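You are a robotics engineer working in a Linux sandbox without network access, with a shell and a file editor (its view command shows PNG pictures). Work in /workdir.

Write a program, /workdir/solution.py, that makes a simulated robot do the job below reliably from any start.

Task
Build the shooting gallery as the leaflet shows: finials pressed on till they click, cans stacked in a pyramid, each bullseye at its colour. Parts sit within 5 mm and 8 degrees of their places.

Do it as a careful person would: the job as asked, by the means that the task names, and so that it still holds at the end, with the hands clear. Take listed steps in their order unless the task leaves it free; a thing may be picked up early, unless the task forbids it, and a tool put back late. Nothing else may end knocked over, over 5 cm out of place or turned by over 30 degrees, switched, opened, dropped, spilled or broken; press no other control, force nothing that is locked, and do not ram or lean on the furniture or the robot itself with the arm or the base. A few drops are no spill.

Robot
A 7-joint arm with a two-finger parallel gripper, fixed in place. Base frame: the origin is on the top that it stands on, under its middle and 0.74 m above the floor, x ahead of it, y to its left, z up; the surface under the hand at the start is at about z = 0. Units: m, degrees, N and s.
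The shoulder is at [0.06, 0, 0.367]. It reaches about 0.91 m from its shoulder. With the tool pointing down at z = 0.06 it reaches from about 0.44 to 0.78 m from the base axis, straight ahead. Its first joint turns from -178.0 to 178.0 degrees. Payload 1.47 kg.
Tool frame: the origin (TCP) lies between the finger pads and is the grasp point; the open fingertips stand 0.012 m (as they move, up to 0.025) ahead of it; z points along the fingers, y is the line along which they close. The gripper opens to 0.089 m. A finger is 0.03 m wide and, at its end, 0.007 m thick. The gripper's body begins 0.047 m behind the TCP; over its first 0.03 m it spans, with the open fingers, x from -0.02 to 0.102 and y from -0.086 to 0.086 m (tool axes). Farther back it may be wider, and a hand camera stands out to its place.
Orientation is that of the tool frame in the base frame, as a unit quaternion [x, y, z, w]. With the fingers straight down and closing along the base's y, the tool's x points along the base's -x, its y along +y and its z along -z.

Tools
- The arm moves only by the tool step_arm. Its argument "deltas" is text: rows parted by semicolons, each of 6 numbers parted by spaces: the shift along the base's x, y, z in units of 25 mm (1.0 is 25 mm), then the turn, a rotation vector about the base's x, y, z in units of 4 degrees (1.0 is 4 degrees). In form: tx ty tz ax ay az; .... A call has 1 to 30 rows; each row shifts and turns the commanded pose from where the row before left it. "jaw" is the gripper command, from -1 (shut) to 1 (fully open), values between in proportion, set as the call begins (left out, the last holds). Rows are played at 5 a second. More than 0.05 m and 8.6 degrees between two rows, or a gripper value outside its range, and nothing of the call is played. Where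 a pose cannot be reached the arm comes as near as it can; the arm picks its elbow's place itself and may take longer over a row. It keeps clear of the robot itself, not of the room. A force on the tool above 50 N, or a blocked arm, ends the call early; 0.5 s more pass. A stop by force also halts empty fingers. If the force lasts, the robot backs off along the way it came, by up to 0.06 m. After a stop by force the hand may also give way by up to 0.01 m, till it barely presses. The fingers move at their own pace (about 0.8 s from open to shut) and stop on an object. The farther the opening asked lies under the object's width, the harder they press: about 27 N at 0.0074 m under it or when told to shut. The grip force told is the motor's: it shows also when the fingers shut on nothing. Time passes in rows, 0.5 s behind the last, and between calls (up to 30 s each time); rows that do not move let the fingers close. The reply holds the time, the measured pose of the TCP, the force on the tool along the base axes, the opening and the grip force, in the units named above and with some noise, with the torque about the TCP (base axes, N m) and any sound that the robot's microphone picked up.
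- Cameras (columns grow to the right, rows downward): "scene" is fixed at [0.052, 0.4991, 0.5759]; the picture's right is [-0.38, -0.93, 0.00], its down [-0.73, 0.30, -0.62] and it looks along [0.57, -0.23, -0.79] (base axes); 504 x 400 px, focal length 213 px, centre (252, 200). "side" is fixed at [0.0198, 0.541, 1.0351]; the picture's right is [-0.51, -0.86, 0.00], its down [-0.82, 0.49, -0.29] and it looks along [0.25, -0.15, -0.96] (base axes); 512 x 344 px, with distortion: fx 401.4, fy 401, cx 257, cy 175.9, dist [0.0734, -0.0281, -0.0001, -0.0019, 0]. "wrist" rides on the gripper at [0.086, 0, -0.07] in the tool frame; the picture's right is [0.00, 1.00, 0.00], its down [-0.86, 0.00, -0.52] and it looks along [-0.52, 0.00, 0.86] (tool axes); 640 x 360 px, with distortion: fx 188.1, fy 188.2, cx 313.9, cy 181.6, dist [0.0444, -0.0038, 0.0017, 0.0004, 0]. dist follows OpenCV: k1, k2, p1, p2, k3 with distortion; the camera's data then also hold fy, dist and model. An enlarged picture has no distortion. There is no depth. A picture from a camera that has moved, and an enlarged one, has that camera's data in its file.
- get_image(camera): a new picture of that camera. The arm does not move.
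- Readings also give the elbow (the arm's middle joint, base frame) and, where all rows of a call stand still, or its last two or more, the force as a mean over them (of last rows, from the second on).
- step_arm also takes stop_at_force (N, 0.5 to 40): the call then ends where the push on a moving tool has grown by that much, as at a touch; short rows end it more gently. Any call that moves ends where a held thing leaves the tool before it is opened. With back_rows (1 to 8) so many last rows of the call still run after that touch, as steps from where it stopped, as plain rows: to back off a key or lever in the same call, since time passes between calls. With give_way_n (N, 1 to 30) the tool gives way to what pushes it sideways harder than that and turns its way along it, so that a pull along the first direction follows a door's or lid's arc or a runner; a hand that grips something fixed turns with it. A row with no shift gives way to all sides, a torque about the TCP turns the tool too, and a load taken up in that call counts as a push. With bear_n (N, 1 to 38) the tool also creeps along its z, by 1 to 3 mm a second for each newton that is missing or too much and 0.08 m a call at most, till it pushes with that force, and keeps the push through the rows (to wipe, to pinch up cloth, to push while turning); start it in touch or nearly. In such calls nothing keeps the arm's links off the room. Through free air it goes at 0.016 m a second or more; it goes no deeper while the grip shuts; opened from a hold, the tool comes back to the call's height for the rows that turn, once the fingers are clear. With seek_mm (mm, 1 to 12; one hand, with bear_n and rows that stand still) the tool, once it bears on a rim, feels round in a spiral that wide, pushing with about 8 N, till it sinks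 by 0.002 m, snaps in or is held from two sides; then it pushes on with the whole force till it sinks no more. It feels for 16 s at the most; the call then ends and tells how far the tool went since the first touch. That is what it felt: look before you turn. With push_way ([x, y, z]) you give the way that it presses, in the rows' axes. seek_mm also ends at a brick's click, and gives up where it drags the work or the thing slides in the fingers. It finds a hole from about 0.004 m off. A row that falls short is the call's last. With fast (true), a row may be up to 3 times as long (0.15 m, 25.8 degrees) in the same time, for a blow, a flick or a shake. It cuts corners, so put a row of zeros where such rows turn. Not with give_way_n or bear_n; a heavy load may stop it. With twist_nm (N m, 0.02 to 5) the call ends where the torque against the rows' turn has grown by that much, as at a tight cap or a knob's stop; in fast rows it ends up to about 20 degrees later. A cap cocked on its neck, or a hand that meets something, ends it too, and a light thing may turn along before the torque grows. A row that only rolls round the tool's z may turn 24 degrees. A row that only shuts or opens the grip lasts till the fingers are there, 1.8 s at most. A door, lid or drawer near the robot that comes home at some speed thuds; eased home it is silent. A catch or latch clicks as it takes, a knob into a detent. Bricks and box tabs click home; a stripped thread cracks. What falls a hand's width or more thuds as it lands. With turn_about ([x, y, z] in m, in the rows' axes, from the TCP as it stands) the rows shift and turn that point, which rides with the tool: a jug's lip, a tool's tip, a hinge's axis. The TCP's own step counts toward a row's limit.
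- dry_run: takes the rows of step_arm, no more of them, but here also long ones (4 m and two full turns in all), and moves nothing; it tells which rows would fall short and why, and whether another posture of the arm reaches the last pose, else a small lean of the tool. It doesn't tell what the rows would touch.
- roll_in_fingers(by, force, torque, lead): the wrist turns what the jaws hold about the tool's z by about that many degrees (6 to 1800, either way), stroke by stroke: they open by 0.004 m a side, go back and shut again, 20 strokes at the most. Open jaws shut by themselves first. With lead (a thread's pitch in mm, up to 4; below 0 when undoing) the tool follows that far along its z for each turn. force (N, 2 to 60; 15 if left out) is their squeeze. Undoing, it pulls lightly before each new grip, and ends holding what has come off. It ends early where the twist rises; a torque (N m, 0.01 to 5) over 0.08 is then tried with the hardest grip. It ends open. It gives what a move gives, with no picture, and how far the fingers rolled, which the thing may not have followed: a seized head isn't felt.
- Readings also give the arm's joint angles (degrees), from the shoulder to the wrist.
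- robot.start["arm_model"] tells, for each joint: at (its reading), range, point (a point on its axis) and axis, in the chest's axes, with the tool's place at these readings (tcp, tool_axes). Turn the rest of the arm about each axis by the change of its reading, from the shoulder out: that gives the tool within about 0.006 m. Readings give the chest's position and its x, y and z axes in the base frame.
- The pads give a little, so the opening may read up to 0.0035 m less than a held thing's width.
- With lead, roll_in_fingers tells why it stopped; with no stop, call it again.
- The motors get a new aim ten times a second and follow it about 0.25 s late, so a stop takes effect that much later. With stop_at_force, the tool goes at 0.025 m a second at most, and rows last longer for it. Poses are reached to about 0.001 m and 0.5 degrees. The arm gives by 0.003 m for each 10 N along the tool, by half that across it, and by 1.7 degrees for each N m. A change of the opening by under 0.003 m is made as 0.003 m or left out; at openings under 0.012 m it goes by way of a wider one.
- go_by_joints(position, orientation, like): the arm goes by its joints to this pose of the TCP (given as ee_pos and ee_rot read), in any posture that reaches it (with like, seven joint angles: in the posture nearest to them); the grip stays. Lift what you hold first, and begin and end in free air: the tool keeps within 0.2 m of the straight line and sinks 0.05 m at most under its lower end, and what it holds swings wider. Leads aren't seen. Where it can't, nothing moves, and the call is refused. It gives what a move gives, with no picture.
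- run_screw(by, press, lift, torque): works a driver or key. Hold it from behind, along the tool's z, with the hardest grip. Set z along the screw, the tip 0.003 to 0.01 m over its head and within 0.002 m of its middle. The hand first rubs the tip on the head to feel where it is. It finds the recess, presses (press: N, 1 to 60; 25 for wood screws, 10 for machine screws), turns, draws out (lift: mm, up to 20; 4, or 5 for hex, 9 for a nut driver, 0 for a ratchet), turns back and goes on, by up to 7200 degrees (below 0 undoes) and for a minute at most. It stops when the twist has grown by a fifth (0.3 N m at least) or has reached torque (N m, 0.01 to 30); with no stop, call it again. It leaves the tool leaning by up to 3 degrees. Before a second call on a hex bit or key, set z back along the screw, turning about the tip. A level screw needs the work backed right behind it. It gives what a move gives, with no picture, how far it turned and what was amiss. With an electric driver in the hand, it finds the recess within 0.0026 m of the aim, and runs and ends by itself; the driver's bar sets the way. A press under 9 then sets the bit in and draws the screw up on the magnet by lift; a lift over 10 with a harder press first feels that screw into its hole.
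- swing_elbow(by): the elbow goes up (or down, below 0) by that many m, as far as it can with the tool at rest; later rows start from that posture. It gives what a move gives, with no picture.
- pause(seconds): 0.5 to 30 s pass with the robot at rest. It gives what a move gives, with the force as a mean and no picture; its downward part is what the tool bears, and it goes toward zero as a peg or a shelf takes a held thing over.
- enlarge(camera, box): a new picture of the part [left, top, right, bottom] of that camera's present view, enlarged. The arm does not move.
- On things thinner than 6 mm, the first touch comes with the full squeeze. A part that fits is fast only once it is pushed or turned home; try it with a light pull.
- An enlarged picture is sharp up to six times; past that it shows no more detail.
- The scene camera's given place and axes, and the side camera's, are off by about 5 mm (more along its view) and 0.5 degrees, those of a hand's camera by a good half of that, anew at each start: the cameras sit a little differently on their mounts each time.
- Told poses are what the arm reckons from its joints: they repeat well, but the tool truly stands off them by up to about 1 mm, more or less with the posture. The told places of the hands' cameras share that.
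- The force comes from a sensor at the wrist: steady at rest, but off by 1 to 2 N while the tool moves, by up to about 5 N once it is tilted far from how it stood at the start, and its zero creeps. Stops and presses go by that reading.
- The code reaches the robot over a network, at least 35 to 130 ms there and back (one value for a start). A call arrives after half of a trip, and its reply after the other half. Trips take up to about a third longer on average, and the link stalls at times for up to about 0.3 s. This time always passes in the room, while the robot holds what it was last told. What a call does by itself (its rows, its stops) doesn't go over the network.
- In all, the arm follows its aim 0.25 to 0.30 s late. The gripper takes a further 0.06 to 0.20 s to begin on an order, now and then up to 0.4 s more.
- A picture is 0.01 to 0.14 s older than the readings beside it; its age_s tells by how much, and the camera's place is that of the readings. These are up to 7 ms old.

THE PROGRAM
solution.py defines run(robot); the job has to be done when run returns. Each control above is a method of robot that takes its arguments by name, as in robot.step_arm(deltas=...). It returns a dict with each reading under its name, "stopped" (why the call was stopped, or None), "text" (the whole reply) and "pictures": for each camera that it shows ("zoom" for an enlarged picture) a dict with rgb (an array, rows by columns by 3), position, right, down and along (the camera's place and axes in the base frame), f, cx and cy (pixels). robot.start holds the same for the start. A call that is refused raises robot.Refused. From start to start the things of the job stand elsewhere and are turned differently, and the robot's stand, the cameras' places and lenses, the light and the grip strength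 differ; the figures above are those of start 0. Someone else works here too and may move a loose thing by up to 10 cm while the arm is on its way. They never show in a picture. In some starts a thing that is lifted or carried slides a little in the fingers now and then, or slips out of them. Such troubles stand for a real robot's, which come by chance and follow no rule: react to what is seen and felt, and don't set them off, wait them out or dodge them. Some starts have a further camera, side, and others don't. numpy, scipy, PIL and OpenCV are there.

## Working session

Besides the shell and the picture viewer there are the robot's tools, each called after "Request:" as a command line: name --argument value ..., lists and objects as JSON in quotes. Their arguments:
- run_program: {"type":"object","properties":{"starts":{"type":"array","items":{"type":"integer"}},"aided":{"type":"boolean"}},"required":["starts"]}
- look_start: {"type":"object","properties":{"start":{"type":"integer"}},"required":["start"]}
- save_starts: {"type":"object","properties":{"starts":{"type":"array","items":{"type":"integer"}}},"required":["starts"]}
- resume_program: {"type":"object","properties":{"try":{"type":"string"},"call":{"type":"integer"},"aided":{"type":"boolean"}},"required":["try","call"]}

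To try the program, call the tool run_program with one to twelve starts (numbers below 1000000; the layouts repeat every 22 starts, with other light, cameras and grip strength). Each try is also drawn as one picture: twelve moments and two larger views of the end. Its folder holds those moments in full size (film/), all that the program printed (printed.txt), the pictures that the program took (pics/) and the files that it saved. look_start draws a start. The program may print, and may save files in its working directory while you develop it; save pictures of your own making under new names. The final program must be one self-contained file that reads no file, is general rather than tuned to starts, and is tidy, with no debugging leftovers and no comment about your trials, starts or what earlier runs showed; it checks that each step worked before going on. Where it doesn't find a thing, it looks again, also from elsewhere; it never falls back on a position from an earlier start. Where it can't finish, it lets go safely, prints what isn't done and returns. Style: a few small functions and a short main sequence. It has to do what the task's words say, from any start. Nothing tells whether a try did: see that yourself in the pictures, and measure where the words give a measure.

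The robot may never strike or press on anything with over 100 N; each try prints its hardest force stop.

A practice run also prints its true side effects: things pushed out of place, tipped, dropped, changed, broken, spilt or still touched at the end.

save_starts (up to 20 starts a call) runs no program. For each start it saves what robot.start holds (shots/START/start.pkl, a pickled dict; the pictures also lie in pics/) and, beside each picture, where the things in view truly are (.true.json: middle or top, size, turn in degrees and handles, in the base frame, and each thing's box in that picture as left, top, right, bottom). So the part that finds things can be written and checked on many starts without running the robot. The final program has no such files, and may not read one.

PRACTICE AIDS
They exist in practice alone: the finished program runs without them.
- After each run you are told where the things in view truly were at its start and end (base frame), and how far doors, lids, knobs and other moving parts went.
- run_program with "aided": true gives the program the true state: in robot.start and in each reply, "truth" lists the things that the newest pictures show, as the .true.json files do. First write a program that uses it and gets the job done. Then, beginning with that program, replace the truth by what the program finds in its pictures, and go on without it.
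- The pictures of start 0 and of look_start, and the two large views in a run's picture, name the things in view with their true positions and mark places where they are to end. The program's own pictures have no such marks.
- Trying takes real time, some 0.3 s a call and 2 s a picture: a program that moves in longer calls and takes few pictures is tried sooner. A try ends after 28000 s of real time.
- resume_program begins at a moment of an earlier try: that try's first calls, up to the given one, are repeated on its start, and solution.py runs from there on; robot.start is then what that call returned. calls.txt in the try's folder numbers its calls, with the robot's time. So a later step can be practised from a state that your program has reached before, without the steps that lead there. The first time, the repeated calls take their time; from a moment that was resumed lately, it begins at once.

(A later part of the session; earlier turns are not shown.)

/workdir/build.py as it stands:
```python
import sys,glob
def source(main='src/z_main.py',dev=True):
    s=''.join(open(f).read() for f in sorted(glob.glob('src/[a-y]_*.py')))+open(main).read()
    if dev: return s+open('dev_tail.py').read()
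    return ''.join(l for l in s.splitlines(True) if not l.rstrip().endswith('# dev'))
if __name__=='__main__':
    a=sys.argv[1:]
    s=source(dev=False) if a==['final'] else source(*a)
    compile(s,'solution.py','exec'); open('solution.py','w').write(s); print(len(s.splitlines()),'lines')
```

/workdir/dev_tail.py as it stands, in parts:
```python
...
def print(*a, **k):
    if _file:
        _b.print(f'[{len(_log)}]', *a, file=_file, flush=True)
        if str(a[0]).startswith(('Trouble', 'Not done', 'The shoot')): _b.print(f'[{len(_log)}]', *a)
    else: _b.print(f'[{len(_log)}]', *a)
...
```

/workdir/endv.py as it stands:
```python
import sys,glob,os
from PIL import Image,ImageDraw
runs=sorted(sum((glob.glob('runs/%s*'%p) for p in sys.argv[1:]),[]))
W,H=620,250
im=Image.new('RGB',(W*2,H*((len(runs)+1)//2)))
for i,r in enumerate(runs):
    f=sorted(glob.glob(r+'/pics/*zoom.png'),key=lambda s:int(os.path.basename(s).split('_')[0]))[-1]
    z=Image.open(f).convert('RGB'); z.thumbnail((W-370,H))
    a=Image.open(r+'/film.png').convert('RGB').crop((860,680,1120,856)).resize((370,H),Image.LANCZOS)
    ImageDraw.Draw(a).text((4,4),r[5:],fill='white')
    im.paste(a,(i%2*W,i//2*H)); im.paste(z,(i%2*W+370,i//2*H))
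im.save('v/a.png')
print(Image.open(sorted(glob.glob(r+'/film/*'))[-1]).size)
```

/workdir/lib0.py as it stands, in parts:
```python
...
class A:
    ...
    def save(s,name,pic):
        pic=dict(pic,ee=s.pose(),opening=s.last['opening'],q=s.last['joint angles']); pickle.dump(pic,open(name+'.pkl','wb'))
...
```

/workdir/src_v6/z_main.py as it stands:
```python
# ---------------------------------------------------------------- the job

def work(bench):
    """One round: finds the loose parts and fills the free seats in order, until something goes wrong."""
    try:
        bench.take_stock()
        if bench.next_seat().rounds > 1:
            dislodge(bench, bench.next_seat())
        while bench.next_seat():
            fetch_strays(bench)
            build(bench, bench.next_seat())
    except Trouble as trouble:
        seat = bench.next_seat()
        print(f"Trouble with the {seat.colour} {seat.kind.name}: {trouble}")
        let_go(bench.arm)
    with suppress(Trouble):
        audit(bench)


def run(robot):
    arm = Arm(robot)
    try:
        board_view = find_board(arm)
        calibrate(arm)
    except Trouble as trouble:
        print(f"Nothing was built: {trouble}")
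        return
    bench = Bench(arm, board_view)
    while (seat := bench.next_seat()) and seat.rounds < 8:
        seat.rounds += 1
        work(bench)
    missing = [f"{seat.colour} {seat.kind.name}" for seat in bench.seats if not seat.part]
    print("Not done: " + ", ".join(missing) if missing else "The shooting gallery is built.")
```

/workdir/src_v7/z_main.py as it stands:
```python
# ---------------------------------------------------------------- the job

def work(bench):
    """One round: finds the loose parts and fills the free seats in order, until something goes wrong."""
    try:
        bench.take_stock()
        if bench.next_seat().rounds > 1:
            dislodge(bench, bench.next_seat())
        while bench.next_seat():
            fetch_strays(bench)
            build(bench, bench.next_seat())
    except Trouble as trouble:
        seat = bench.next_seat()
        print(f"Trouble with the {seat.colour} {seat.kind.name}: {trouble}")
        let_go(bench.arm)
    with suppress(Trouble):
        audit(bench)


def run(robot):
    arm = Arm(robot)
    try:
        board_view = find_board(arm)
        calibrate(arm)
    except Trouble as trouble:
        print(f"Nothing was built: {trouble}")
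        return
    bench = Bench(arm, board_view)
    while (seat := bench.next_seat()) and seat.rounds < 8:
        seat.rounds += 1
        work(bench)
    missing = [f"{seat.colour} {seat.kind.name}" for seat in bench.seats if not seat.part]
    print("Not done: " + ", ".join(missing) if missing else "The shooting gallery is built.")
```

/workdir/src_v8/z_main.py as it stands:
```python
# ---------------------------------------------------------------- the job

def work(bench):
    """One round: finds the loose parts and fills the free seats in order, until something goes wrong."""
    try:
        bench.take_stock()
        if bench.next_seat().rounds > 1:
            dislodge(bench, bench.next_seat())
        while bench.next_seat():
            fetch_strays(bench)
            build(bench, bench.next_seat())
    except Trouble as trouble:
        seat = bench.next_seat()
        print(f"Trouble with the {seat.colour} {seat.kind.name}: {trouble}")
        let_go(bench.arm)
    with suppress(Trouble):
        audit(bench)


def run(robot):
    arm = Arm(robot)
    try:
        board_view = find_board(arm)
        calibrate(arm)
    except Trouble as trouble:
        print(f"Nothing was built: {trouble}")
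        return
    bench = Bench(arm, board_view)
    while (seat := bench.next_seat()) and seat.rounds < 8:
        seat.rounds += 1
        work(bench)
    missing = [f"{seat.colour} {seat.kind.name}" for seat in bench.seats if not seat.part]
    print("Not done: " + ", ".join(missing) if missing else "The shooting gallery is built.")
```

```bash
cd /workdir && cp -r src src_v9 && python3 build.py final && cp solution.py final_c.py && awk 'length>120{print FNR": "length}' solution.py; diff final_b.py solution.py; python3 - <<'EOF'
import ast,re,collections
s=open('solution.py').read(); t=ast.parse(s)
names=[n.name for n in ast.walk(t) if isinstance(n,(ast.FunctionDef,ast.ClassDef))]
for n in t.body:
    if isinstance(n,ast.Assign): names+=[x.id for tg in n.targets for x in ast.walk(tg) if isinstance(x,ast.Name)]
    if isinstance(n,(ast.Import,ast.ImportFrom)): names+=[(a.asname or a.name) for a in n.names]
print('unused:',[n for n in names if len(re.findall(r'\b%s\b'%n,s))<2])
EOF
grep -n "#" solution.py | grep -v -- "# -----"; head -32 solution.py
```

```text
1933 lines
550a551,554
> def near_end(points, eye):
>     return points[:, 0] * np.sign(eye[0]) > 70
> 
> 
581a586
> SLAT_END = [Shape(shape.points, shape.edge, near_end) for shape in (SLAT_OUTLINE, SLAT_TOP)]
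1732,1733c1737,1740
<     if kind is SLAT and seat in bench.seats and max(worth for _, worth in fits[:2]) < 0.68 - 0.05 * seat.rounds:
<         raise Trouble("it has turned in the fingers")
---
>     if kind is SLAT and seat in bench.seats:
>         end = fit(views, SLAT_END, pose, np.zeros(6))[1] if shown(views, SLAT_END, pose) else 1
>         if min(end, max(worth for _, worth in fits[:2])) < 0.68 - 0.05 * seat.rounds:
>             raise Trouble("it has turned in the fingers")
unused: ['__post_init__']
"""Builds the shooting gallery of the leaflet.

Lengths are in mm and angles in degrees; poses are 4x4 matrices.
Kit frame:  origin on the mat under the middle of the base board, x to the right, y to the back.
Part frame: origin in the middle of the part's underside, z up.
Hand frame: origin between the shut fingertips, x toward the camera, y along the jaws, z toward the wrist.
"""
from contextlib import suppress
from dataclasses import dataclass
from functools import cached_property, lru_cache, partial
from itertools import chain, permutations, product, takewhile

import cv2
import numpy as np
from numpy.linalg import inv, norm
from scipy.ndimage import grey_dilation, map_coordinates, maximum_filter
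from scipy.optimize import least_squares
from scipy.spatial.transform import Rotation


class Trouble(Exception):
    """A step did not work."""


class NoRoom(Trouble):
    """The hand cannot get to where it should go."""


def must(stop):
    if stop:
        raise Trouble(f"the arm was {stop.split(';')[0]}")
```

Request:
run_program --starts '[159,141,150,151,152,153]'

```text
start 159: the program ran to its end; ended at 1450 s after 710 calls; force stops 0; side effects: none; picture: runs/043_start159/film.png
truly, at the start (base frame, m): grooved post middle [0.366, 0.232, 0.086], turned -45.0 degrees; grooved post middle [0.663, -0.065, 0.086], turned 135.0 degrees; green back slat middle [0.506, 0.074, 0.029], turned -45.0 degrees; teal back slat middle [0.2, 0.243, 0.029], turned 45.0 degrees; blue back slat middle [0.534, 0.103, 0.029], turned -45.0 degrees; red roof beam middle [0.674, -0.231, 0.017], turned 45.0 degrees; yellow bullseye middle [0.179, 0.136, 0.043], turned -45.0 degrees; red bullseye middle [0.301, 0.156, 0.043], turned -45.0 degrees; blue bullseye middle [0.25, 0.207, 0.043], turned -45.0 degrees; green bullseye middle [0.23, 0.086, 0.043], turned -45.0 degrees; orange toy can middle [0.605, -0.113, 0.025], turned -45.0 degrees; orange toy can middle [0.68, -0.163, 0.025], turned -4.0 degrees; orange toy can middle [0.556, -0.163, 0.025], turned -45.0 degrees; orange toy can middle [0.618, -0.209, 0.025], turned 122.0 degrees; orange toy can middle [0.506, -0.212, 0.025], turned -45.0 degrees; orange toy can middle [0.553, -0.259, 0.025], turned -45.0 degrees
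truly, at the end (base frame, m): grooved post middle [0.372, 0.111, 0.089], turned -45.0 degrees; grooved post middle [0.543, -0.059, 0.089], turned 135.0 degrees; green back slat middle [0.457, 0.027, 0.047], turned -45.0 degrees; teal back slat middle [0.458, 0.027, 0.083], turned -45.0 degrees; blue back slat middle [0.458, 0.026, 0.119], turned -45.0 degrees; red roof beam middle [0.458, 0.026, 0.145], turned -45.0 degrees; yellow bullseye middle [0.319, 0.015, 0.046], turned 135.0 degrees; red bullseye middle [0.361, -0.027, 0.046], turned -45.0 degrees; blue bullseye middle [0.404, -0.07, 0.046], turned 135.0 degrees; green bullseye middle [0.446, -0.112, 0.046], turned -45.0 degrees; orange toy can middle [0.418, -0.013, 0.061], turned -39.0 degrees; orange toy can middle [0.418, -0.014, 0.117], turned 56.0 degrees; orange toy can middle [0.397, 0.006, 0.061], turned 15.0 degrees; orange toy can middle [0.429, -0.023, 0.089], turned -8.0 degrees; orange toy can middle [0.439, -0.034, 0.061], turned 21.0 degrees; orange toy can middle [0.408, -0.004, 0.089], turned 25.0 degrees
Trouble with the orange can: it is not where it should be
The shooting gallery is built.

start 141: the program ran to its end; ended at 1201 s after 638 calls; force stops 0; side effects: none; picture: runs/043_start141/film.png
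truly, at the start (base frame, m): grooved post middle [0.366, 0.232, 0.086], turned -45.0 degrees; grooved post middle [0.663, -0.065, 0.086], turned 135.0 degrees; green back slat middle [0.506, 0.074, 0.029], turned -45.0 degrees; teal back slat middle [0.2, 0.243, 0.029], turned 45.0 degrees; blue back slat middle [0.534, 0.103, 0.029], turned -45.0 degrees; red roof beam middle [0.674, -0.231, 0.017], turned 45.0 degrees; yellow bullseye middle [0.179, 0.136, 0.043], turned -45.0 degrees; red bullseye middle [0.301, 0.156, 0.043], turned -45.0 degrees; blue bullseye middle [0.25, 0.207, 0.043], turned -45.0 degrees; green bullseye middle [0.23, 0.086, 0.043], turned -45.0 degrees; orange toy can middle [0.615, -0.117, 0.025], turned -101.0 degrees; orange toy can middle [0.65, -0.175, 0.025], turned -82.0 degrees; orange toy can middle [0.556, -0.163, 0.025], turned -45.0 degrees; orange toy can middle [0.602, -0.209, 0.025], turned -45.0 degrees; orange toy can middle [0.506, -0.212, 0.025], turned -45.0 degrees; orange toy can middle [0.553, -0.259, 0.025], turned -45.0 degrees
truly, at the end (base frame, m): grooved post middle [0.373, 0.111, 0.089], turned -45.0 degrees; grooved post middle [0.542, -0.059, 0.089], turned 135.0 degrees; green back slat middle [0.458, 0.026, 0.047], turned -45.0 degrees; teal back slat middle [0.458, 0.026, 0.083], turned -45.0 degrees; blue back slat middle [0.458, 0.027, 0.119], turned -45.0 degrees; red roof beam middle [0.458, 0.026, 0.145], turned -45.0 degrees; yellow bullseye middle [0.319, 0.015, 0.046], turned 135.0 degrees; red bullseye middle [0.361, -0.028, 0.046], turned -45.0 degrees; blue bullseye middle [0.403, -0.07, 0.046], turned 135.0 degrees; green bullseye middle [0.446, -0.112, 0.046], turned -44.0 degrees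; orange toy can middle [0.439, -0.033, 0.061], turned -102.0 degrees; orange toy can middle [0.418, -0.013, 0.117], turned -21.0 degrees; orange toy can middle [0.397, 0.008, 0.061], turned 15.0 degrees; orange toy can middle [0.407, -0.003, 0.089], turned 32.0 degrees; orange toy can middle [0.418, -0.012, 0.061], turned -18.0 degrees; orange toy can middle [0.429, -0.023, 0.089], turned -25.0 degrees
The shooting gallery is built.

start 150: the program ran to its end; ended at 1253 s after 664 calls; force stops 0; side effects: none; picture: runs/043_start150/film.png
truly, at the start (base frame, m): grooved post middle [0.505, -0.423, 0.086], turned -180.0 degrees; grooved post middle [0.085, -0.423, 0.086], turned 0.0 degrees; green back slat middle [0.295, -0.41, 0.029], turned 180.0 degrees; teal back slat middle [0.63, -0.313, 0.029], turned -90.0 degrees; blue back slat middle [0.295, -0.45, 0.029], turned 180.0 degrees; red roof beam middle [-0.04, -0.313, 0.017], turned -90.0 degrees; yellow bullseye middle [0.57, -0.223, 0.043], turned 180.0 degrees; red bullseye middle [0.498, -0.323, 0.043], turned 180.0 degrees; blue bullseye middle [0.57, -0.323, 0.043], turned 180.0 degrees; green bullseye middle [0.498, -0.223, 0.043], turned 180.0 degrees; orange toy can middle [0.105, -0.327, 0.025], turned -123.0 degrees; orange toy can middle [0.051, -0.334, 0.025], turned 70.0 degrees; orange toy can middle [0.078, -0.282, 0.025], turned 94.0 degrees; orange toy can middle [0.008, -0.278, 0.025], turned -111.0 degrees; orange toy can middle [0.092, -0.208, 0.025], turned 180.0 degrees; orange toy can middle [0.026, -0.208, 0.025], turned 180.0 degrees
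truly, at the end (base frame, m): grooved post middle [0.415, -0.342, 0.089], turned 180.0 degrees; grooved post middle [0.175, -0.342, 0.089], turned 0.0 degrees; green back slat middle [0.295, -0.342, 0.047], turned -180.0 degrees; teal back slat middle [0.294, -0.342, 0.083], turned 0.0 degrees; blue back slat middle [0.294, -0.342, 0.119], turned -180.0 degrees; red roof beam middle [0.296, -0.342, 0.145], turned 0.0 degrees; yellow bullseye middle [0.386, -0.236, 0.046], turned -180.0 degrees; red bullseye middle [0.325, -0.236, 0.046], turned -180.0 degrees; blue bullseye middle [0.265, -0.236, 0.046], turned 0.0 degrees; green bullseye middle [0.205, -0.236, 0.046], turned 180.0 degrees; orange toy can middle [0.266, -0.287, 0.061], turned -133.0 degrees; orange toy can middle [0.28, -0.286, 0.089], turned 70.0 degrees; orange toy can middle [0.295, -0.287, 0.061], turned -116.0 degrees; orange toy can middle [0.295, -0.286, 0.117], turned -101.0 degrees; orange toy can middle [0.324, -0.287, 0.061], turned -140.0 degrees; orange toy can middle [0.31, -0.287, 0.089], turned -50.0 degrees
Trouble with the orange can: it is not where it should be
The shooting gallery is built.

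start 151: the program ran to its end; ended at 1184 s after 604 calls; force stops 0; side effects: none; picture: runs/043_start151/film.png
truly, at the start (base frame, m): grooved post middle [0.505, -0.423, 0.086], turned -180.0 degrees; grooved post middle [0.085, -0.423, 0.086], turned 0.0 degrees; green back slat middle [0.295, -0.41, 0.029], turned 180.0 degrees; teal back slat middle [0.63, -0.313, 0.029], turned -90.0 degrees; blue back slat middle [0.295, -0.45, 0.029], turned 180.0 degrees; red roof beam middle [-0.04, -0.313, 0.017], turned -90.0 degrees; yellow bullseye middle [0.57, -0.223, 0.043], turned 180.0 degrees; red bullseye middle [0.498, -0.323, 0.043], turned 180.0 degrees; blue bullseye middle [0.57, -0.323, 0.043], turned 180.0 degrees; green bullseye middle [0.498, -0.223, 0.043], turned 180.0 degrees; orange toy can middle [0.109, -0.356, 0.025], turned 38.0 degrees; orange toy can middle [0.026, -0.348, 0.025], turned 180.0 degrees; orange toy can middle [0.092, -0.278, 0.025], turned 180.0 degrees; orange toy can middle [0.045, -0.303, 0.025], turned 74.0 degrees; orange toy can middle [0.092, -0.208, 0.025], turned 180.0 degrees; orange toy can middle [0.026, -0.208, 0.025], turned 180.0 degrees
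truly, at the end (base frame, m): grooved post middle [0.415, -0.342, 0.089], turned -180.0 degrees; grooved post middle [0.175, -0.342, 0.089], turned 0.0 degrees; green back slat middle [0.294, -0.342, 0.047], turned -180.0 degrees; teal back slat middle [0.295, -0.342, 0.083], turned 0.0 degrees; blue back slat middle [0.295, -0.342, 0.119], turned -180.0 degrees; red roof beam middle [0.295, -0.343, 0.145], turned 0.0 degrees; yellow bullseye middle [0.385, -0.236, 0.046], turned 180.0 degrees; red bullseye middle [0.325, -0.236, 0.046], turned -180.0 degrees; blue bullseye middle [0.265, -0.236, 0.046], turned 0.0 degrees; green bullseye middle [0.205, -0.236, 0.046], turned -180.0 degrees; orange toy can middle [0.266, -0.286, 0.061], turned 8.0 degrees; orange toy can middle [0.31, -0.287, 0.089], turned -50.0 degrees; orange toy can middle [0.295, -0.287, 0.061], turned -1.0 degrees; orange toy can middle [0.281, -0.286, 0.089], turned 134.0 degrees; orange toy can middle [0.323, -0.287, 0.061], turned -50.0 degrees; orange toy can middle [0.295, -0.286, 0.117], turned -170.0 degrees
The shooting gallery is built.

start 152: the program ran to its end; ended at 1100 s after 574 calls; force stops 0; side effects: none; picture: runs/043_start152/film.png
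truly, at the start (base frame, m): grooved post middle [0.605, -0.373, 0.086], turned -180.0 degrees; grooved post middle [0.185, -0.373, 0.086], turned 0.0 degrees; green back slat middle [0.395, -0.36, 0.029], turned 180.0 degrees; teal back slat middle [0.73, -0.263, 0.029], turned -90.0 degrees; blue back slat middle [0.395, -0.4, 0.029], turned 180.0 degrees; red roof beam middle [0.057, -0.381, 0.017], turned 94.0 degrees; yellow bullseye middle [0.67, -0.173, 0.043], turned 180.0 degrees; red bullseye middle [0.598, -0.273, 0.043], turned 180.0 degrees; blue bullseye middle [0.67, -0.273, 0.043], turned 180.0 degrees; green bullseye middle [0.598, -0.173, 0.043], turned 180.0 degrees; orange toy can middle [0.192, -0.298, 0.025], turned 180.0 degrees; orange toy can middle [0.126, -0.298, 0.025], turned 180.0 degrees; orange toy can middle [0.192, -0.228, 0.025], turned 180.0 degrees; orange toy can middle [0.126, -0.228, 0.025], turned 180.0 degrees; orange toy can middle [0.192, -0.158, 0.025], turned 180.0 degrees; orange toy can middle [0.126, -0.158, 0.025], turned 180.0 degrees
truly, at the end (base frame, m): grooved post middle [0.515, -0.292, 0.089], turned -180.0 degrees; grooved post middle [0.275, -0.292, 0.089], turned 0.0 degrees; green back slat middle [0.395, -0.292, 0.047], turned -180.0 degrees; teal back slat middle [0.395, -0.292, 0.083], turned 0.0 degrees; blue back slat middle [0.395, -0.292, 0.119], turned -180.0 degrees; red roof beam middle [0.396, -0.292, 0.145], turned -180.0 degrees; yellow bullseye middle [0.485, -0.186, 0.046], turned -180.0 degrees; red bullseye middle [0.425, -0.186, 0.046], turned -180.0 degrees; blue bullseye middle [0.365, -0.187, 0.046], turned -180.0 degrees; green bullseye middle [0.304, -0.186, 0.046], turned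 -180.0 degrees; orange toy can middle [0.395, -0.236, 0.061], turned -40.0 degrees; orange toy can middle [0.409, -0.236, 0.089], turned -60.0 degrees; orange toy can middle [0.365, -0.236, 0.061], turned -20.0 degrees; orange toy can middle [0.38, -0.237, 0.089], turned -40.0 degrees; orange toy can middle [0.423, -0.236, 0.061], turned -139.0 degrees; orange toy can middle [0.394, -0.236, 0.117], turned 170.0 degrees
The shooting gallery is built.

start 153: the program ran to its end; ended at 1401 s after 781 calls; force stops 0; side effects: none; picture: runs/043_start153/film.png
truly, at the start (base frame, m): grooved post middle [0.655, -0.373, 0.086], turned -180.0 degrees; grooved post middle [0.235, -0.373, 0.086], turned 0.0 degrees; green back slat middle [0.445, -0.36, 0.029], turned 180.0 degrees; teal back slat middle [0.78, -0.263, 0.029], turned -90.0 degrees; blue back slat middle [0.445, -0.4, 0.029], turned 180.0 degrees; red roof beam middle [0.11, -0.263, 0.017], turned -90.0 degrees; yellow bullseye middle [0.72, -0.173, 0.043], turned 180.0 degrees; red bullseye middle [0.648, -0.273, 0.043], turned 180.0 degrees; blue bullseye middle [0.72, -0.273, 0.043], turned 180.0 degrees; green bullseye middle [0.648, -0.173, 0.043], turned 180.0 degrees; orange toy can middle [0.255, -0.308, 0.025], turned 68.0 degrees; orange toy can middle [0.176, -0.298, 0.025], turned 180.0 degrees; orange toy can middle [0.242, -0.228, 0.025], turned 180.0 degrees; orange toy can middle [0.189, -0.226, 0.025], turned -84.0 degrees; orange toy can middle [0.242, -0.158, 0.025], turned 180.0 degrees; orange toy can middle [0.176, -0.158, 0.025], turned 180.0 degrees
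truly, at the end (base frame, m): grooved post middle [0.565, -0.292, 0.089], turned -180.0 degrees; grooved post middle [0.325, -0.292, 0.089], turned 0.0 degrees; green back slat middle [0.445, -0.292, 0.047], turned -180.0 degrees; teal back slat middle [0.445, -0.292, 0.083], turned 0.0 degrees; blue back slat middle [0.445, -0.292, 0.119], turned -180.0 degrees; red roof beam middle [0.446, -0.293, 0.145], turned 0.0 degrees; yellow bullseye middle [0.536, -0.186, 0.046], turned -180.0 degrees; red bullseye middle [0.475, -0.186, 0.046], turned -180.0 degrees; blue bullseye middle [0.415, -0.186, 0.046], turned -180.0 degrees; green bullseye middle [0.356, -0.186, 0.046], turned -180.0 degrees; orange toy can middle [0.445, -0.237, 0.061], turned -142.0 degrees; orange toy can middle [0.445, -0.236, 0.117], turned 1.0 degrees; orange toy can middle [0.416, -0.237, 0.061], turned -140.0 degrees; orange toy can middle [0.431, -0.237, 0.089], turned 46.0 degrees; orange toy can middle [0.474, -0.236, 0.061], turned -160.0 degrees; orange toy can middle [0.459, -0.237, 0.089], turned -90.0 degrees
Trouble with the orange can: the arm was stopped in row 17: the held thing left the tool
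Trouble with the orange can: the arm was stopped in row 19: the held thing left the tool
Trouble with the red bullseye: the arm was stopped in row 8: the held thing left the tool
The shooting gallery is built.
```

Request:
run_program --starts '[155,156,157,158,160,162]'

```text
start 155: the program ran to its end; ended at 1250 s after 652 calls; force stops 0; side effects: none; picture: runs/044_start155/film.png
truly, at the start (base frame, m): grooved post middle [0.605, -0.373, 0.086], turned -180.0 degrees; grooved post middle [0.185, -0.373, 0.086], turned 0.0 degrees; green back slat middle [0.395, -0.36, 0.029], turned 180.0 degrees; teal back slat middle [0.73, -0.263, 0.029], turned -90.0 degrees; blue back slat middle [0.395, -0.4, 0.029], turned 180.0 degrees; red roof beam middle [0.06, -0.263, 0.017], turned -90.0 degrees; yellow bullseye middle [0.67, -0.173, 0.043], turned 180.0 degrees; red bullseye middle [0.598, -0.273, 0.043], turned 180.0 degrees; blue bullseye middle [0.67, -0.273, 0.043], turned 180.0 degrees; green bullseye middle [0.598, -0.173, 0.043], turned 180.0 degrees; orange toy can middle [0.219, -0.304, 0.025], turned 104.0 degrees; orange toy can middle [0.144, -0.311, 0.025], turned -109.0 degrees; orange toy can middle [0.192, -0.228, 0.025], turned 180.0 degrees; orange toy can middle [0.126, -0.228, 0.025], turned 180.0 degrees; orange toy can middle [0.192, -0.158, 0.025], turned 180.0 degrees; orange toy can middle [0.126, -0.158, 0.025], turned 180.0 degrees
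truly, at the end (base frame, m): grooved post middle [0.515, -0.292, 0.089], turned -180.0 degrees; grooved post middle [0.275, -0.292, 0.089], turned 0.0 degrees; green back slat middle [0.395, -0.292, 0.047], turned 180.0 degrees; teal back slat middle [0.395, -0.292, 0.083], turned 0.0 degrees; blue back slat middle [0.395, -0.292, 0.119], turned -180.0 degrees; red roof beam middle [0.395, -0.293, 0.145], turned 0.0 degrees; yellow bullseye middle [0.485, -0.186, 0.046], turned 180.0 degrees; red bullseye middle [0.425, -0.186, 0.046], turned -180.0 degrees; blue bullseye middle [0.365, -0.186, 0.046], turned 180.0 degrees; green bullseye middle [0.305, -0.186, 0.046], turned 180.0 degrees; orange toy can middle [0.365, -0.237, 0.061], turned -26.0 degrees; orange toy can middle [0.38, -0.235, 0.089], turned -119.0 degrees; orange toy can middle [0.394, -0.236, 0.061], turned -50.0 degrees; orange toy can middle [0.408, -0.236, 0.089], turned -80.0 degrees; orange toy can middle [0.423, -0.236, 0.061], turned -140.0 degrees; orange toy can middle [0.394, -0.237, 0.117], turned -30.0 degrees
Trouble with the orange can: it is not where it should be
The shooting gallery is built.

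start 156: the program ran to its end; ended at 1125 s after 588 calls; force stops 0; side effects: none; picture: runs/044_start156/film.png
truly, at the start (base frame, m): grooved post middle [0.505, -0.423, 0.086], turned -180.0 degrees; grooved post middle [0.085, -0.423, 0.086], turned 0.0 degrees; green back slat middle [0.295, -0.41, 0.029], turned 180.0 degrees; teal back slat middle [0.63, -0.313, 0.029], turned -90.0 degrees; blue back slat middle [0.295, -0.45, 0.029], turned 180.0 degrees; red roof beam middle [-0.04, -0.313, 0.017], turned -90.0 degrees; yellow bullseye middle [0.57, -0.223, 0.043], turned 180.0 degrees; red bullseye middle [0.498, -0.323, 0.043], turned 180.0 degrees; blue bullseye middle [0.57, -0.323, 0.043], turned 180.0 degrees; green bullseye middle [0.498, -0.223, 0.043], turned 180.0 degrees; orange toy can middle [0.143, -0.4, 0.025], turned -147.0 degrees; orange toy can middle [0.031, -0.319, 0.025], turned -101.0 degrees; orange toy can middle [0.092, -0.278, 0.025], turned 180.0 degrees; orange toy can middle [0.026, -0.278, 0.025], turned 180.0 degrees; orange toy can middle [0.092, -0.208, 0.025], turned 180.0 degrees; orange toy can middle [0.026, -0.208, 0.025], turned 180.0 degrees
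truly, at the end (base frame, m): grooved post middle [0.415, -0.342, 0.089], turned -180.0 degrees; grooved post middle [0.175, -0.342, 0.089], turned 0.0 degrees; green back slat middle [0.295, -0.342, 0.047], turned -180.0 degrees; teal back slat middle [0.295, -0.343, 0.083], turned 0.0 degrees; blue back slat middle [0.296, -0.343, 0.119], turned -180.0 degrees; red roof beam middle [0.295, -0.342, 0.145], turned 0.0 degrees; yellow bullseye middle [0.385, -0.236, 0.046], turned -180.0 degrees; red bullseye middle [0.325, -0.236, 0.046], turned -180.0 degrees; blue bullseye middle [0.265, -0.237, 0.046], turned 0.0 degrees; green bullseye middle [0.205, -0.236, 0.046], turned 180.0 degrees; orange toy can middle [0.266, -0.287, 0.061], turned -7.0 degrees; orange toy can middle [0.281, -0.285, 0.089], turned -111.0 degrees; orange toy can middle [0.295, -0.287, 0.061], turned -29.0 degrees; orange toy can middle [0.309, -0.286, 0.089], turned -50.0 degrees; orange toy can middle [0.324, -0.286, 0.061], turned -49.0 degrees; orange toy can middle [0.295, -0.285, 0.117], turned -169.0 degrees
The shooting gallery is built.

start 157: the program ran to its end; ended at 1086 s after 592 calls; force stops 0; side effects: none; picture: runs/044_start157/film.png
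truly, at the start (base frame, m): grooved post middle [0.605, -0.423, 0.086], turned -180.0 degrees; grooved post middle [0.185, -0.423, 0.086], turned 0.0 degrees; green back slat middle [0.395, -0.41, 0.029], turned 180.0 degrees; teal back slat middle [0.73, -0.313, 0.029], turned -90.0 degrees; blue back slat middle [0.395, -0.45, 0.029], turned 180.0 degrees; red roof beam middle [0.06, -0.313, 0.017], turned -90.0 degrees; yellow bullseye middle [0.67, -0.223, 0.043], turned 180.0 degrees; red bullseye middle [0.598, -0.323, 0.043], turned 180.0 degrees; blue bullseye middle [0.67, -0.323, 0.043], turned 180.0 degrees; green bullseye middle [0.598, -0.223, 0.043], turned 180.0 degrees; orange toy can middle [0.186, -0.334, 0.025], turned 135.0 degrees; orange toy can middle [0.123, -0.372, 0.025], turned 180.0 degrees; orange toy can middle [0.192, -0.278, 0.025], turned 180.0 degrees; orange toy can middle [0.126, -0.278, 0.025], turned 180.0 degrees; orange toy can middle [0.192, -0.208, 0.025], turned 180.0 degrees; orange toy can middle [0.126, -0.208, 0.025], turned 180.0 degrees
truly, at the end (base frame, m): grooved post middle [0.515, -0.342, 0.089], turned -180.0 degrees; grooved post middle [0.275, -0.342, 0.089], turned 0.0 degrees; green back slat middle [0.396, -0.342, 0.047], turned -180.0 degrees; teal back slat middle [0.395, -0.342, 0.083], turned 0.0 degrees; blue back slat middle [0.395, -0.342, 0.119], turned -180.0 degrees; red roof beam middle [0.395, -0.342, 0.145], turned 0.0 degrees; yellow bullseye middle [0.486, -0.236, 0.046], turned 180.0 degrees; red bullseye middle [0.426, -0.236, 0.046], turned 179.0 degrees; blue bullseye middle [0.365, -0.236, 0.046], turned 180.0 degrees; green bullseye middle [0.306, -0.236, 0.046], turned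 180.0 degrees; orange toy can middle [0.395, -0.287, 0.061], turned -105.0 degrees; orange toy can middle [0.395, -0.286, 0.117], turned 170.0 degrees; orange toy can middle [0.365, -0.286, 0.061], turned -130.0 degrees; orange toy can middle [0.38, -0.285, 0.089], turned 100.0 degrees; orange toy can middle [0.423, -0.287, 0.061], turned -49.0 degrees; orange toy can middle [0.41, -0.286, 0.089], turned -80.0 degrees
The shooting gallery is built.

start 158: the program ran to its end; ended at 1233 s after 646 calls; force stops 0; side effects: none; picture: runs/044_start158/film.png
truly, at the start (base frame, m): grooved post middle [0.605, -0.373, 0.086], turned -180.0 degrees; grooved post middle [0.185, -0.373, 0.086], turned 0.0 degrees; green back slat middle [0.395, -0.36, 0.029], turned 180.0 degrees; teal back slat middle [0.73, -0.263, 0.029], turned -90.0 degrees; blue back slat middle [0.395, -0.4, 0.029], turned 180.0 degrees; red roof beam middle [0.06, -0.263, 0.017], turned -90.0 degrees; yellow bullseye middle [0.67, -0.173, 0.043], turned 180.0 degrees; red bullseye middle [0.598, -0.273, 0.043], turned 180.0 degrees; blue bullseye middle [0.67, -0.273, 0.043], turned 180.0 degrees; green bullseye middle [0.598, -0.173, 0.043], turned 180.0 degrees; orange toy can middle [0.18, -0.318, 0.025], turned 58.0 degrees; orange toy can middle [0.121, -0.348, 0.025], turned -93.0 degrees; orange toy can middle [0.192, -0.228, 0.025], turned 180.0 degrees; orange toy can middle [0.126, -0.228, 0.025], turned 180.0 degrees; orange toy can middle [0.192, -0.158, 0.025], turned 180.0 degrees; orange toy can middle [0.126, -0.158, 0.025], turned 180.0 degrees
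truly, at the end (base frame, m): grooved post middle [0.515, -0.292, 0.089], turned -180.0 degrees; grooved post middle [0.275, -0.292, 0.089], turned 0.0 degrees; green back slat middle [0.396, -0.293, 0.047], turned -180.0 degrees; teal back slat middle [0.395, -0.292, 0.083], turned 0.0 degrees; blue back slat middle [0.396, -0.292, 0.119], turned -180.0 degrees; red roof beam middle [0.396, -0.292, 0.145], turned 0.0 degrees; yellow bullseye middle [0.485, -0.186, 0.046], turned -180.0 degrees; red bullseye middle [0.425, -0.186, 0.046], turned 180.0 degrees; blue bullseye middle [0.365, -0.186, 0.046], turned 180.0 degrees; green bullseye middle [0.305, -0.187, 0.046], turned -180.0 degrees; orange toy can middle [0.424, -0.237, 0.061], turned -172.0 degrees; orange toy can middle [0.395, -0.237, 0.117], turned -93.0 degrees; orange toy can middle [0.366, -0.238, 0.061], turned -20.0 degrees; orange toy can middle [0.38, -0.238, 0.089], turned -40.0 degrees; orange toy can middle [0.395, -0.237, 0.061], turned -46.0 degrees; orange toy can middle [0.41, -0.237, 0.089], turned -80.0 degrees
The shooting gallery is built.

start 160: the program ran to its end; ended at 1211 s after 614 calls; force stops 0; side effects: none; picture: runs/044_start160/film.png
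truly, at the start (base frame, m): grooved post middle [0.605, -0.423, 0.086], turned -180.0 degrees; grooved post middle [0.185, -0.423, 0.086], turned 0.0 degrees; green back slat middle [0.395, -0.41, 0.029], turned 180.0 degrees; teal back slat middle [0.73, -0.313, 0.029], turned -90.0 degrees; blue back slat middle [0.395, -0.45, 0.029], turned 180.0 degrees; red roof beam middle [0.06, -0.313, 0.017], turned -90.0 degrees; yellow bullseye middle [0.67, -0.223, 0.043], turned 180.0 degrees; red bullseye middle [0.598, -0.323, 0.043], turned 180.0 degrees; blue bullseye middle [0.67, -0.323, 0.043], turned 180.0 degrees; green bullseye middle [0.598, -0.223, 0.043], turned 180.0 degrees; orange toy can middle [0.217, -0.329, 0.025], turned 101.0 degrees; orange toy can middle [0.114, -0.34, 0.025], turned -3.0 degrees; orange toy can middle [0.192, -0.278, 0.025], turned 180.0 degrees; orange toy can middle [0.126, -0.278, 0.025], turned 180.0 degrees; orange toy can middle [0.192, -0.208, 0.025], turned 180.0 degrees; orange toy can middle [0.126, -0.208, 0.025], turned 180.0 degrees
truly, at the end (base frame, m): grooved post middle [0.515, -0.342, 0.089], turned -180.0 degrees; grooved post middle [0.275, -0.342, 0.089], turned 0.0 degrees; green back slat middle [0.395, -0.342, 0.047], turned 180.0 degrees; teal back slat middle [0.395, -0.342, 0.083], turned 0.0 degrees; blue back slat middle [0.395, -0.342, 0.119], turned -180.0 degrees; red roof beam middle [0.396, -0.343, 0.145], turned 0.0 degrees; yellow bullseye middle [0.486, -0.236, 0.046], turned -180.0 degrees; red bullseye middle [0.426, -0.236, 0.046], turned -180.0 degrees; blue bullseye middle [0.365, -0.236, 0.046], turned -180.0 degrees; green bullseye middle [0.306, -0.236, 0.046], turned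 -179.0 degrees; orange toy can middle [0.365, -0.287, 0.061], turned -39.0 degrees; orange toy can middle [0.395, -0.286, 0.117], turned -13.0 degrees; orange toy can middle [0.394, -0.288, 0.061], turned -30.0 degrees; orange toy can middle [0.381, -0.286, 0.089], turned 100.0 degrees; orange toy can middle [0.424, -0.287, 0.061], turned -50.0 degrees; orange toy can middle [0.41, -0.286, 0.089], turned -77.0 degrees
Trouble with the white finial: it is not where it should be
The shooting gallery is built.

start 162: the program ran to its end; ended at 1691 s after 840 calls; force stops 0; side effects: none; picture: runs/044_start162/film.png
truly, at the start (base frame, m): grooved post middle [0.727, 0.129, 0.086], turned -135.0 degrees; grooved post middle [0.43, -0.168, 0.086], turned 45.0 degrees; green back slat middle [0.569, -0.011, 0.029], turned -135.0 degrees; teal back slat middle [0.738, 0.295, 0.029], turned -45.0 degrees; blue back slat middle [0.597, -0.039, 0.029], turned -135.0 degrees; red roof beam middle [0.264, -0.179, 0.017], turned -45.0 degrees; yellow bullseye middle [0.632, 0.316, 0.043], turned -135.0 degrees; red bullseye middle [0.651, 0.194, 0.043], turned -135.0 degrees; blue bullseye middle [0.702, 0.245, 0.043], turned -135.0 degrees; green bullseye middle [0.581, 0.265, 0.043], turned -135.0 degrees; orange toy can middle [0.455, -0.115, 0.025], turned 148.0 degrees; orange toy can middle [0.354, -0.106, 0.025], turned -58.0 degrees; orange toy can middle [0.325, -0.031, 0.025], turned 42.0 degrees; orange toy can middle [0.301, -0.132, 0.025], turned -131.0 degrees; orange toy can middle [0.283, -0.011, 0.025], turned -135.0 degrees; orange toy can middle [0.236, -0.058, 0.025], turned -135.0 degrees
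truly, at the end (base frame, m): grooved post middle [0.606, 0.122, 0.089], turned -135.0 degrees; grooved post middle [0.436, -0.047, 0.089], turned 45.0 degrees; green back slat middle [0.522, 0.038, 0.047], turned -135.0 degrees; teal back slat middle [0.521, 0.037, 0.083], turned 45.0 degrees; blue back slat middle [0.523, 0.038, 0.119], turned -135.0 degrees; red roof beam middle [0.521, 0.037, 0.145], turned 45.0 degrees; yellow bullseye middle [0.51, 0.176, 0.046], turned -135.0 degrees; red bullseye middle [0.467, 0.133, 0.046], turned -135.0 degrees; blue bullseye middle [0.425, 0.091, 0.046], turned -135.0 degrees; green bullseye middle [0.383, 0.049, 0.046], turned -135.0 degrees; orange toy can middle [0.482, 0.077, 0.061], turned -26.0 degrees; orange toy can middle [0.472, 0.067, 0.089], turned -39.0 degrees; orange toy can middle [0.462, 0.056, 0.061], turned -128.0 degrees; orange toy can middle [0.491, 0.086, 0.089], turned -31.0 degrees; orange toy can middle [0.502, 0.097, 0.061], turned -94.0 degrees; orange toy can middle [0.481, 0.077, 0.117], turned -165.0 degrees
Trouble with the white finial: the arm was stopped in row 3: the held thing left the tool
Trouble with the white finial: none was found
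The shooting gallery is built.
```

```bash
cd /workdir && cmp solution.py final_c.py && for d in runs/043_* runs/044_*; do cmp solution.py $d/solution.py && echo "$d same"; done; python3 endv.py 043 && cp v/a.png v/b.png && python3 endv.py 044
```

```text
runs/043_start141 same
runs/043_start150 same
runs/043_start151 same
runs/043_start152 same
runs/043_start153 same
runs/043_start159 same
runs/044_start155 same
runs/044_start156 same
runs/044_start157 same
runs/044_start158 same
runs/044_start160 same
runs/044_start162 same
(640, 400)
(640, 400)
```

View /workdir/v/b.png

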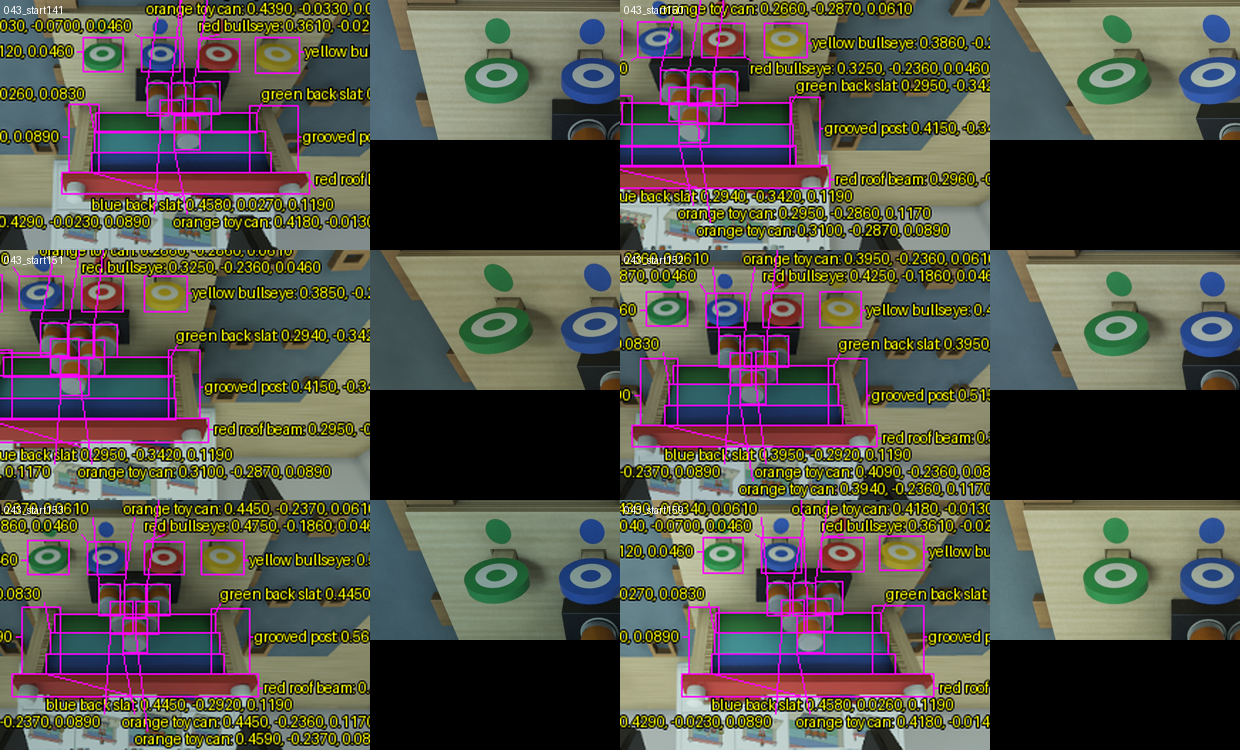

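View /workdir/v/a.png

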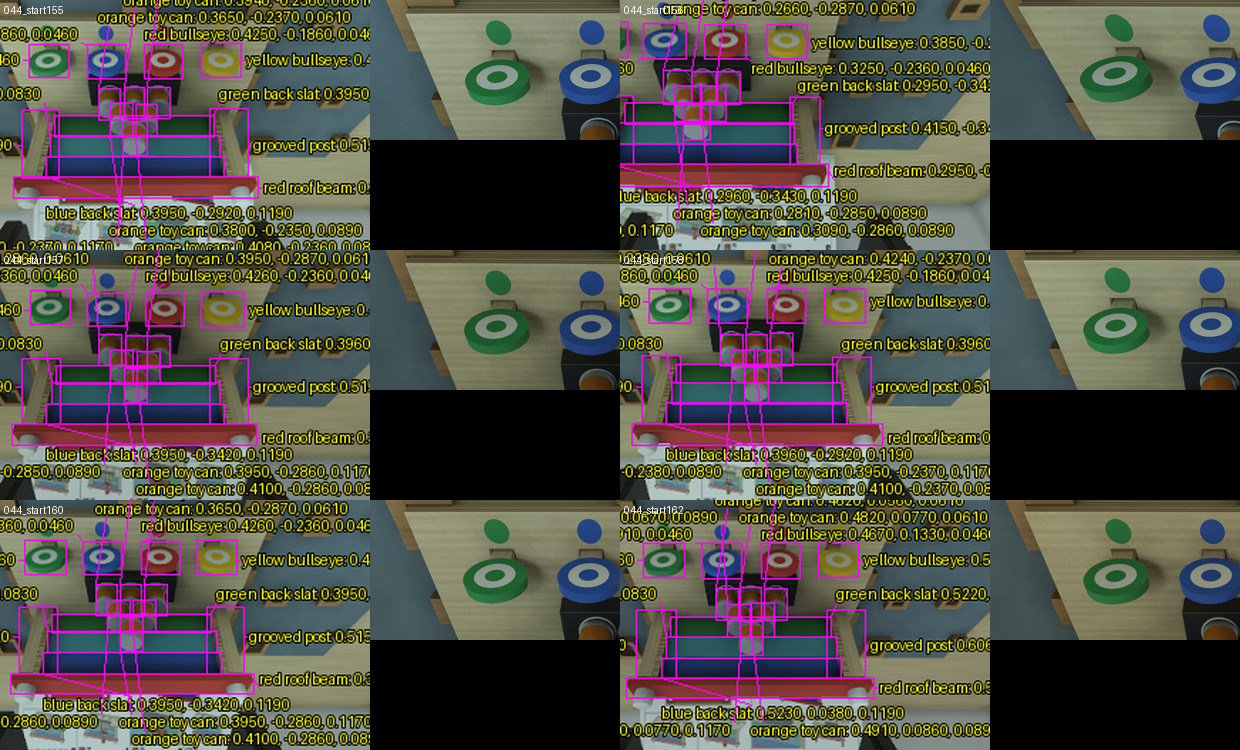

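```bash
cd /workdir && python3 - <<'EOF'
from PIL import Image,ImageDraw
runs=['043_start150','043_start151','044_start156']
im=Image.new('RGB',(1200,3*300))
for i,r in enumerate(runs):
    f=Image.open('runs/%s/film.png'%r).convert('RGB')
    a=f.crop((790,680,1090,860)).resize((500,300),Image.LANCZOS)
    b=f.crop((0,600,640,1000)).resize((480,300),Image.LANCZOS)
    ImageDraw.Draw(a).text((4,4),r,fill='white')
    im.paste(a,(0,300*i)); im.paste(b,(520,300*i))
im.crop((0,0,1000,900)).save('v/a.png')
EOF
```

```text
(no output)
```

View /workdir/v/a.png

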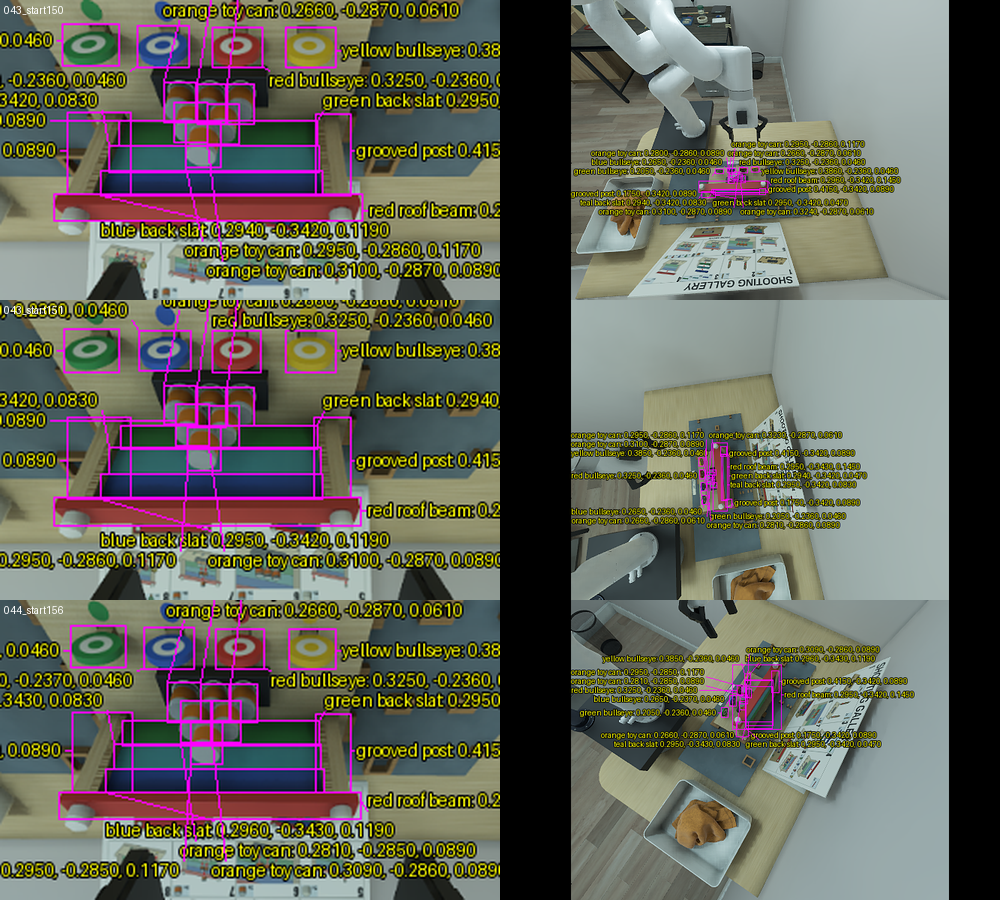

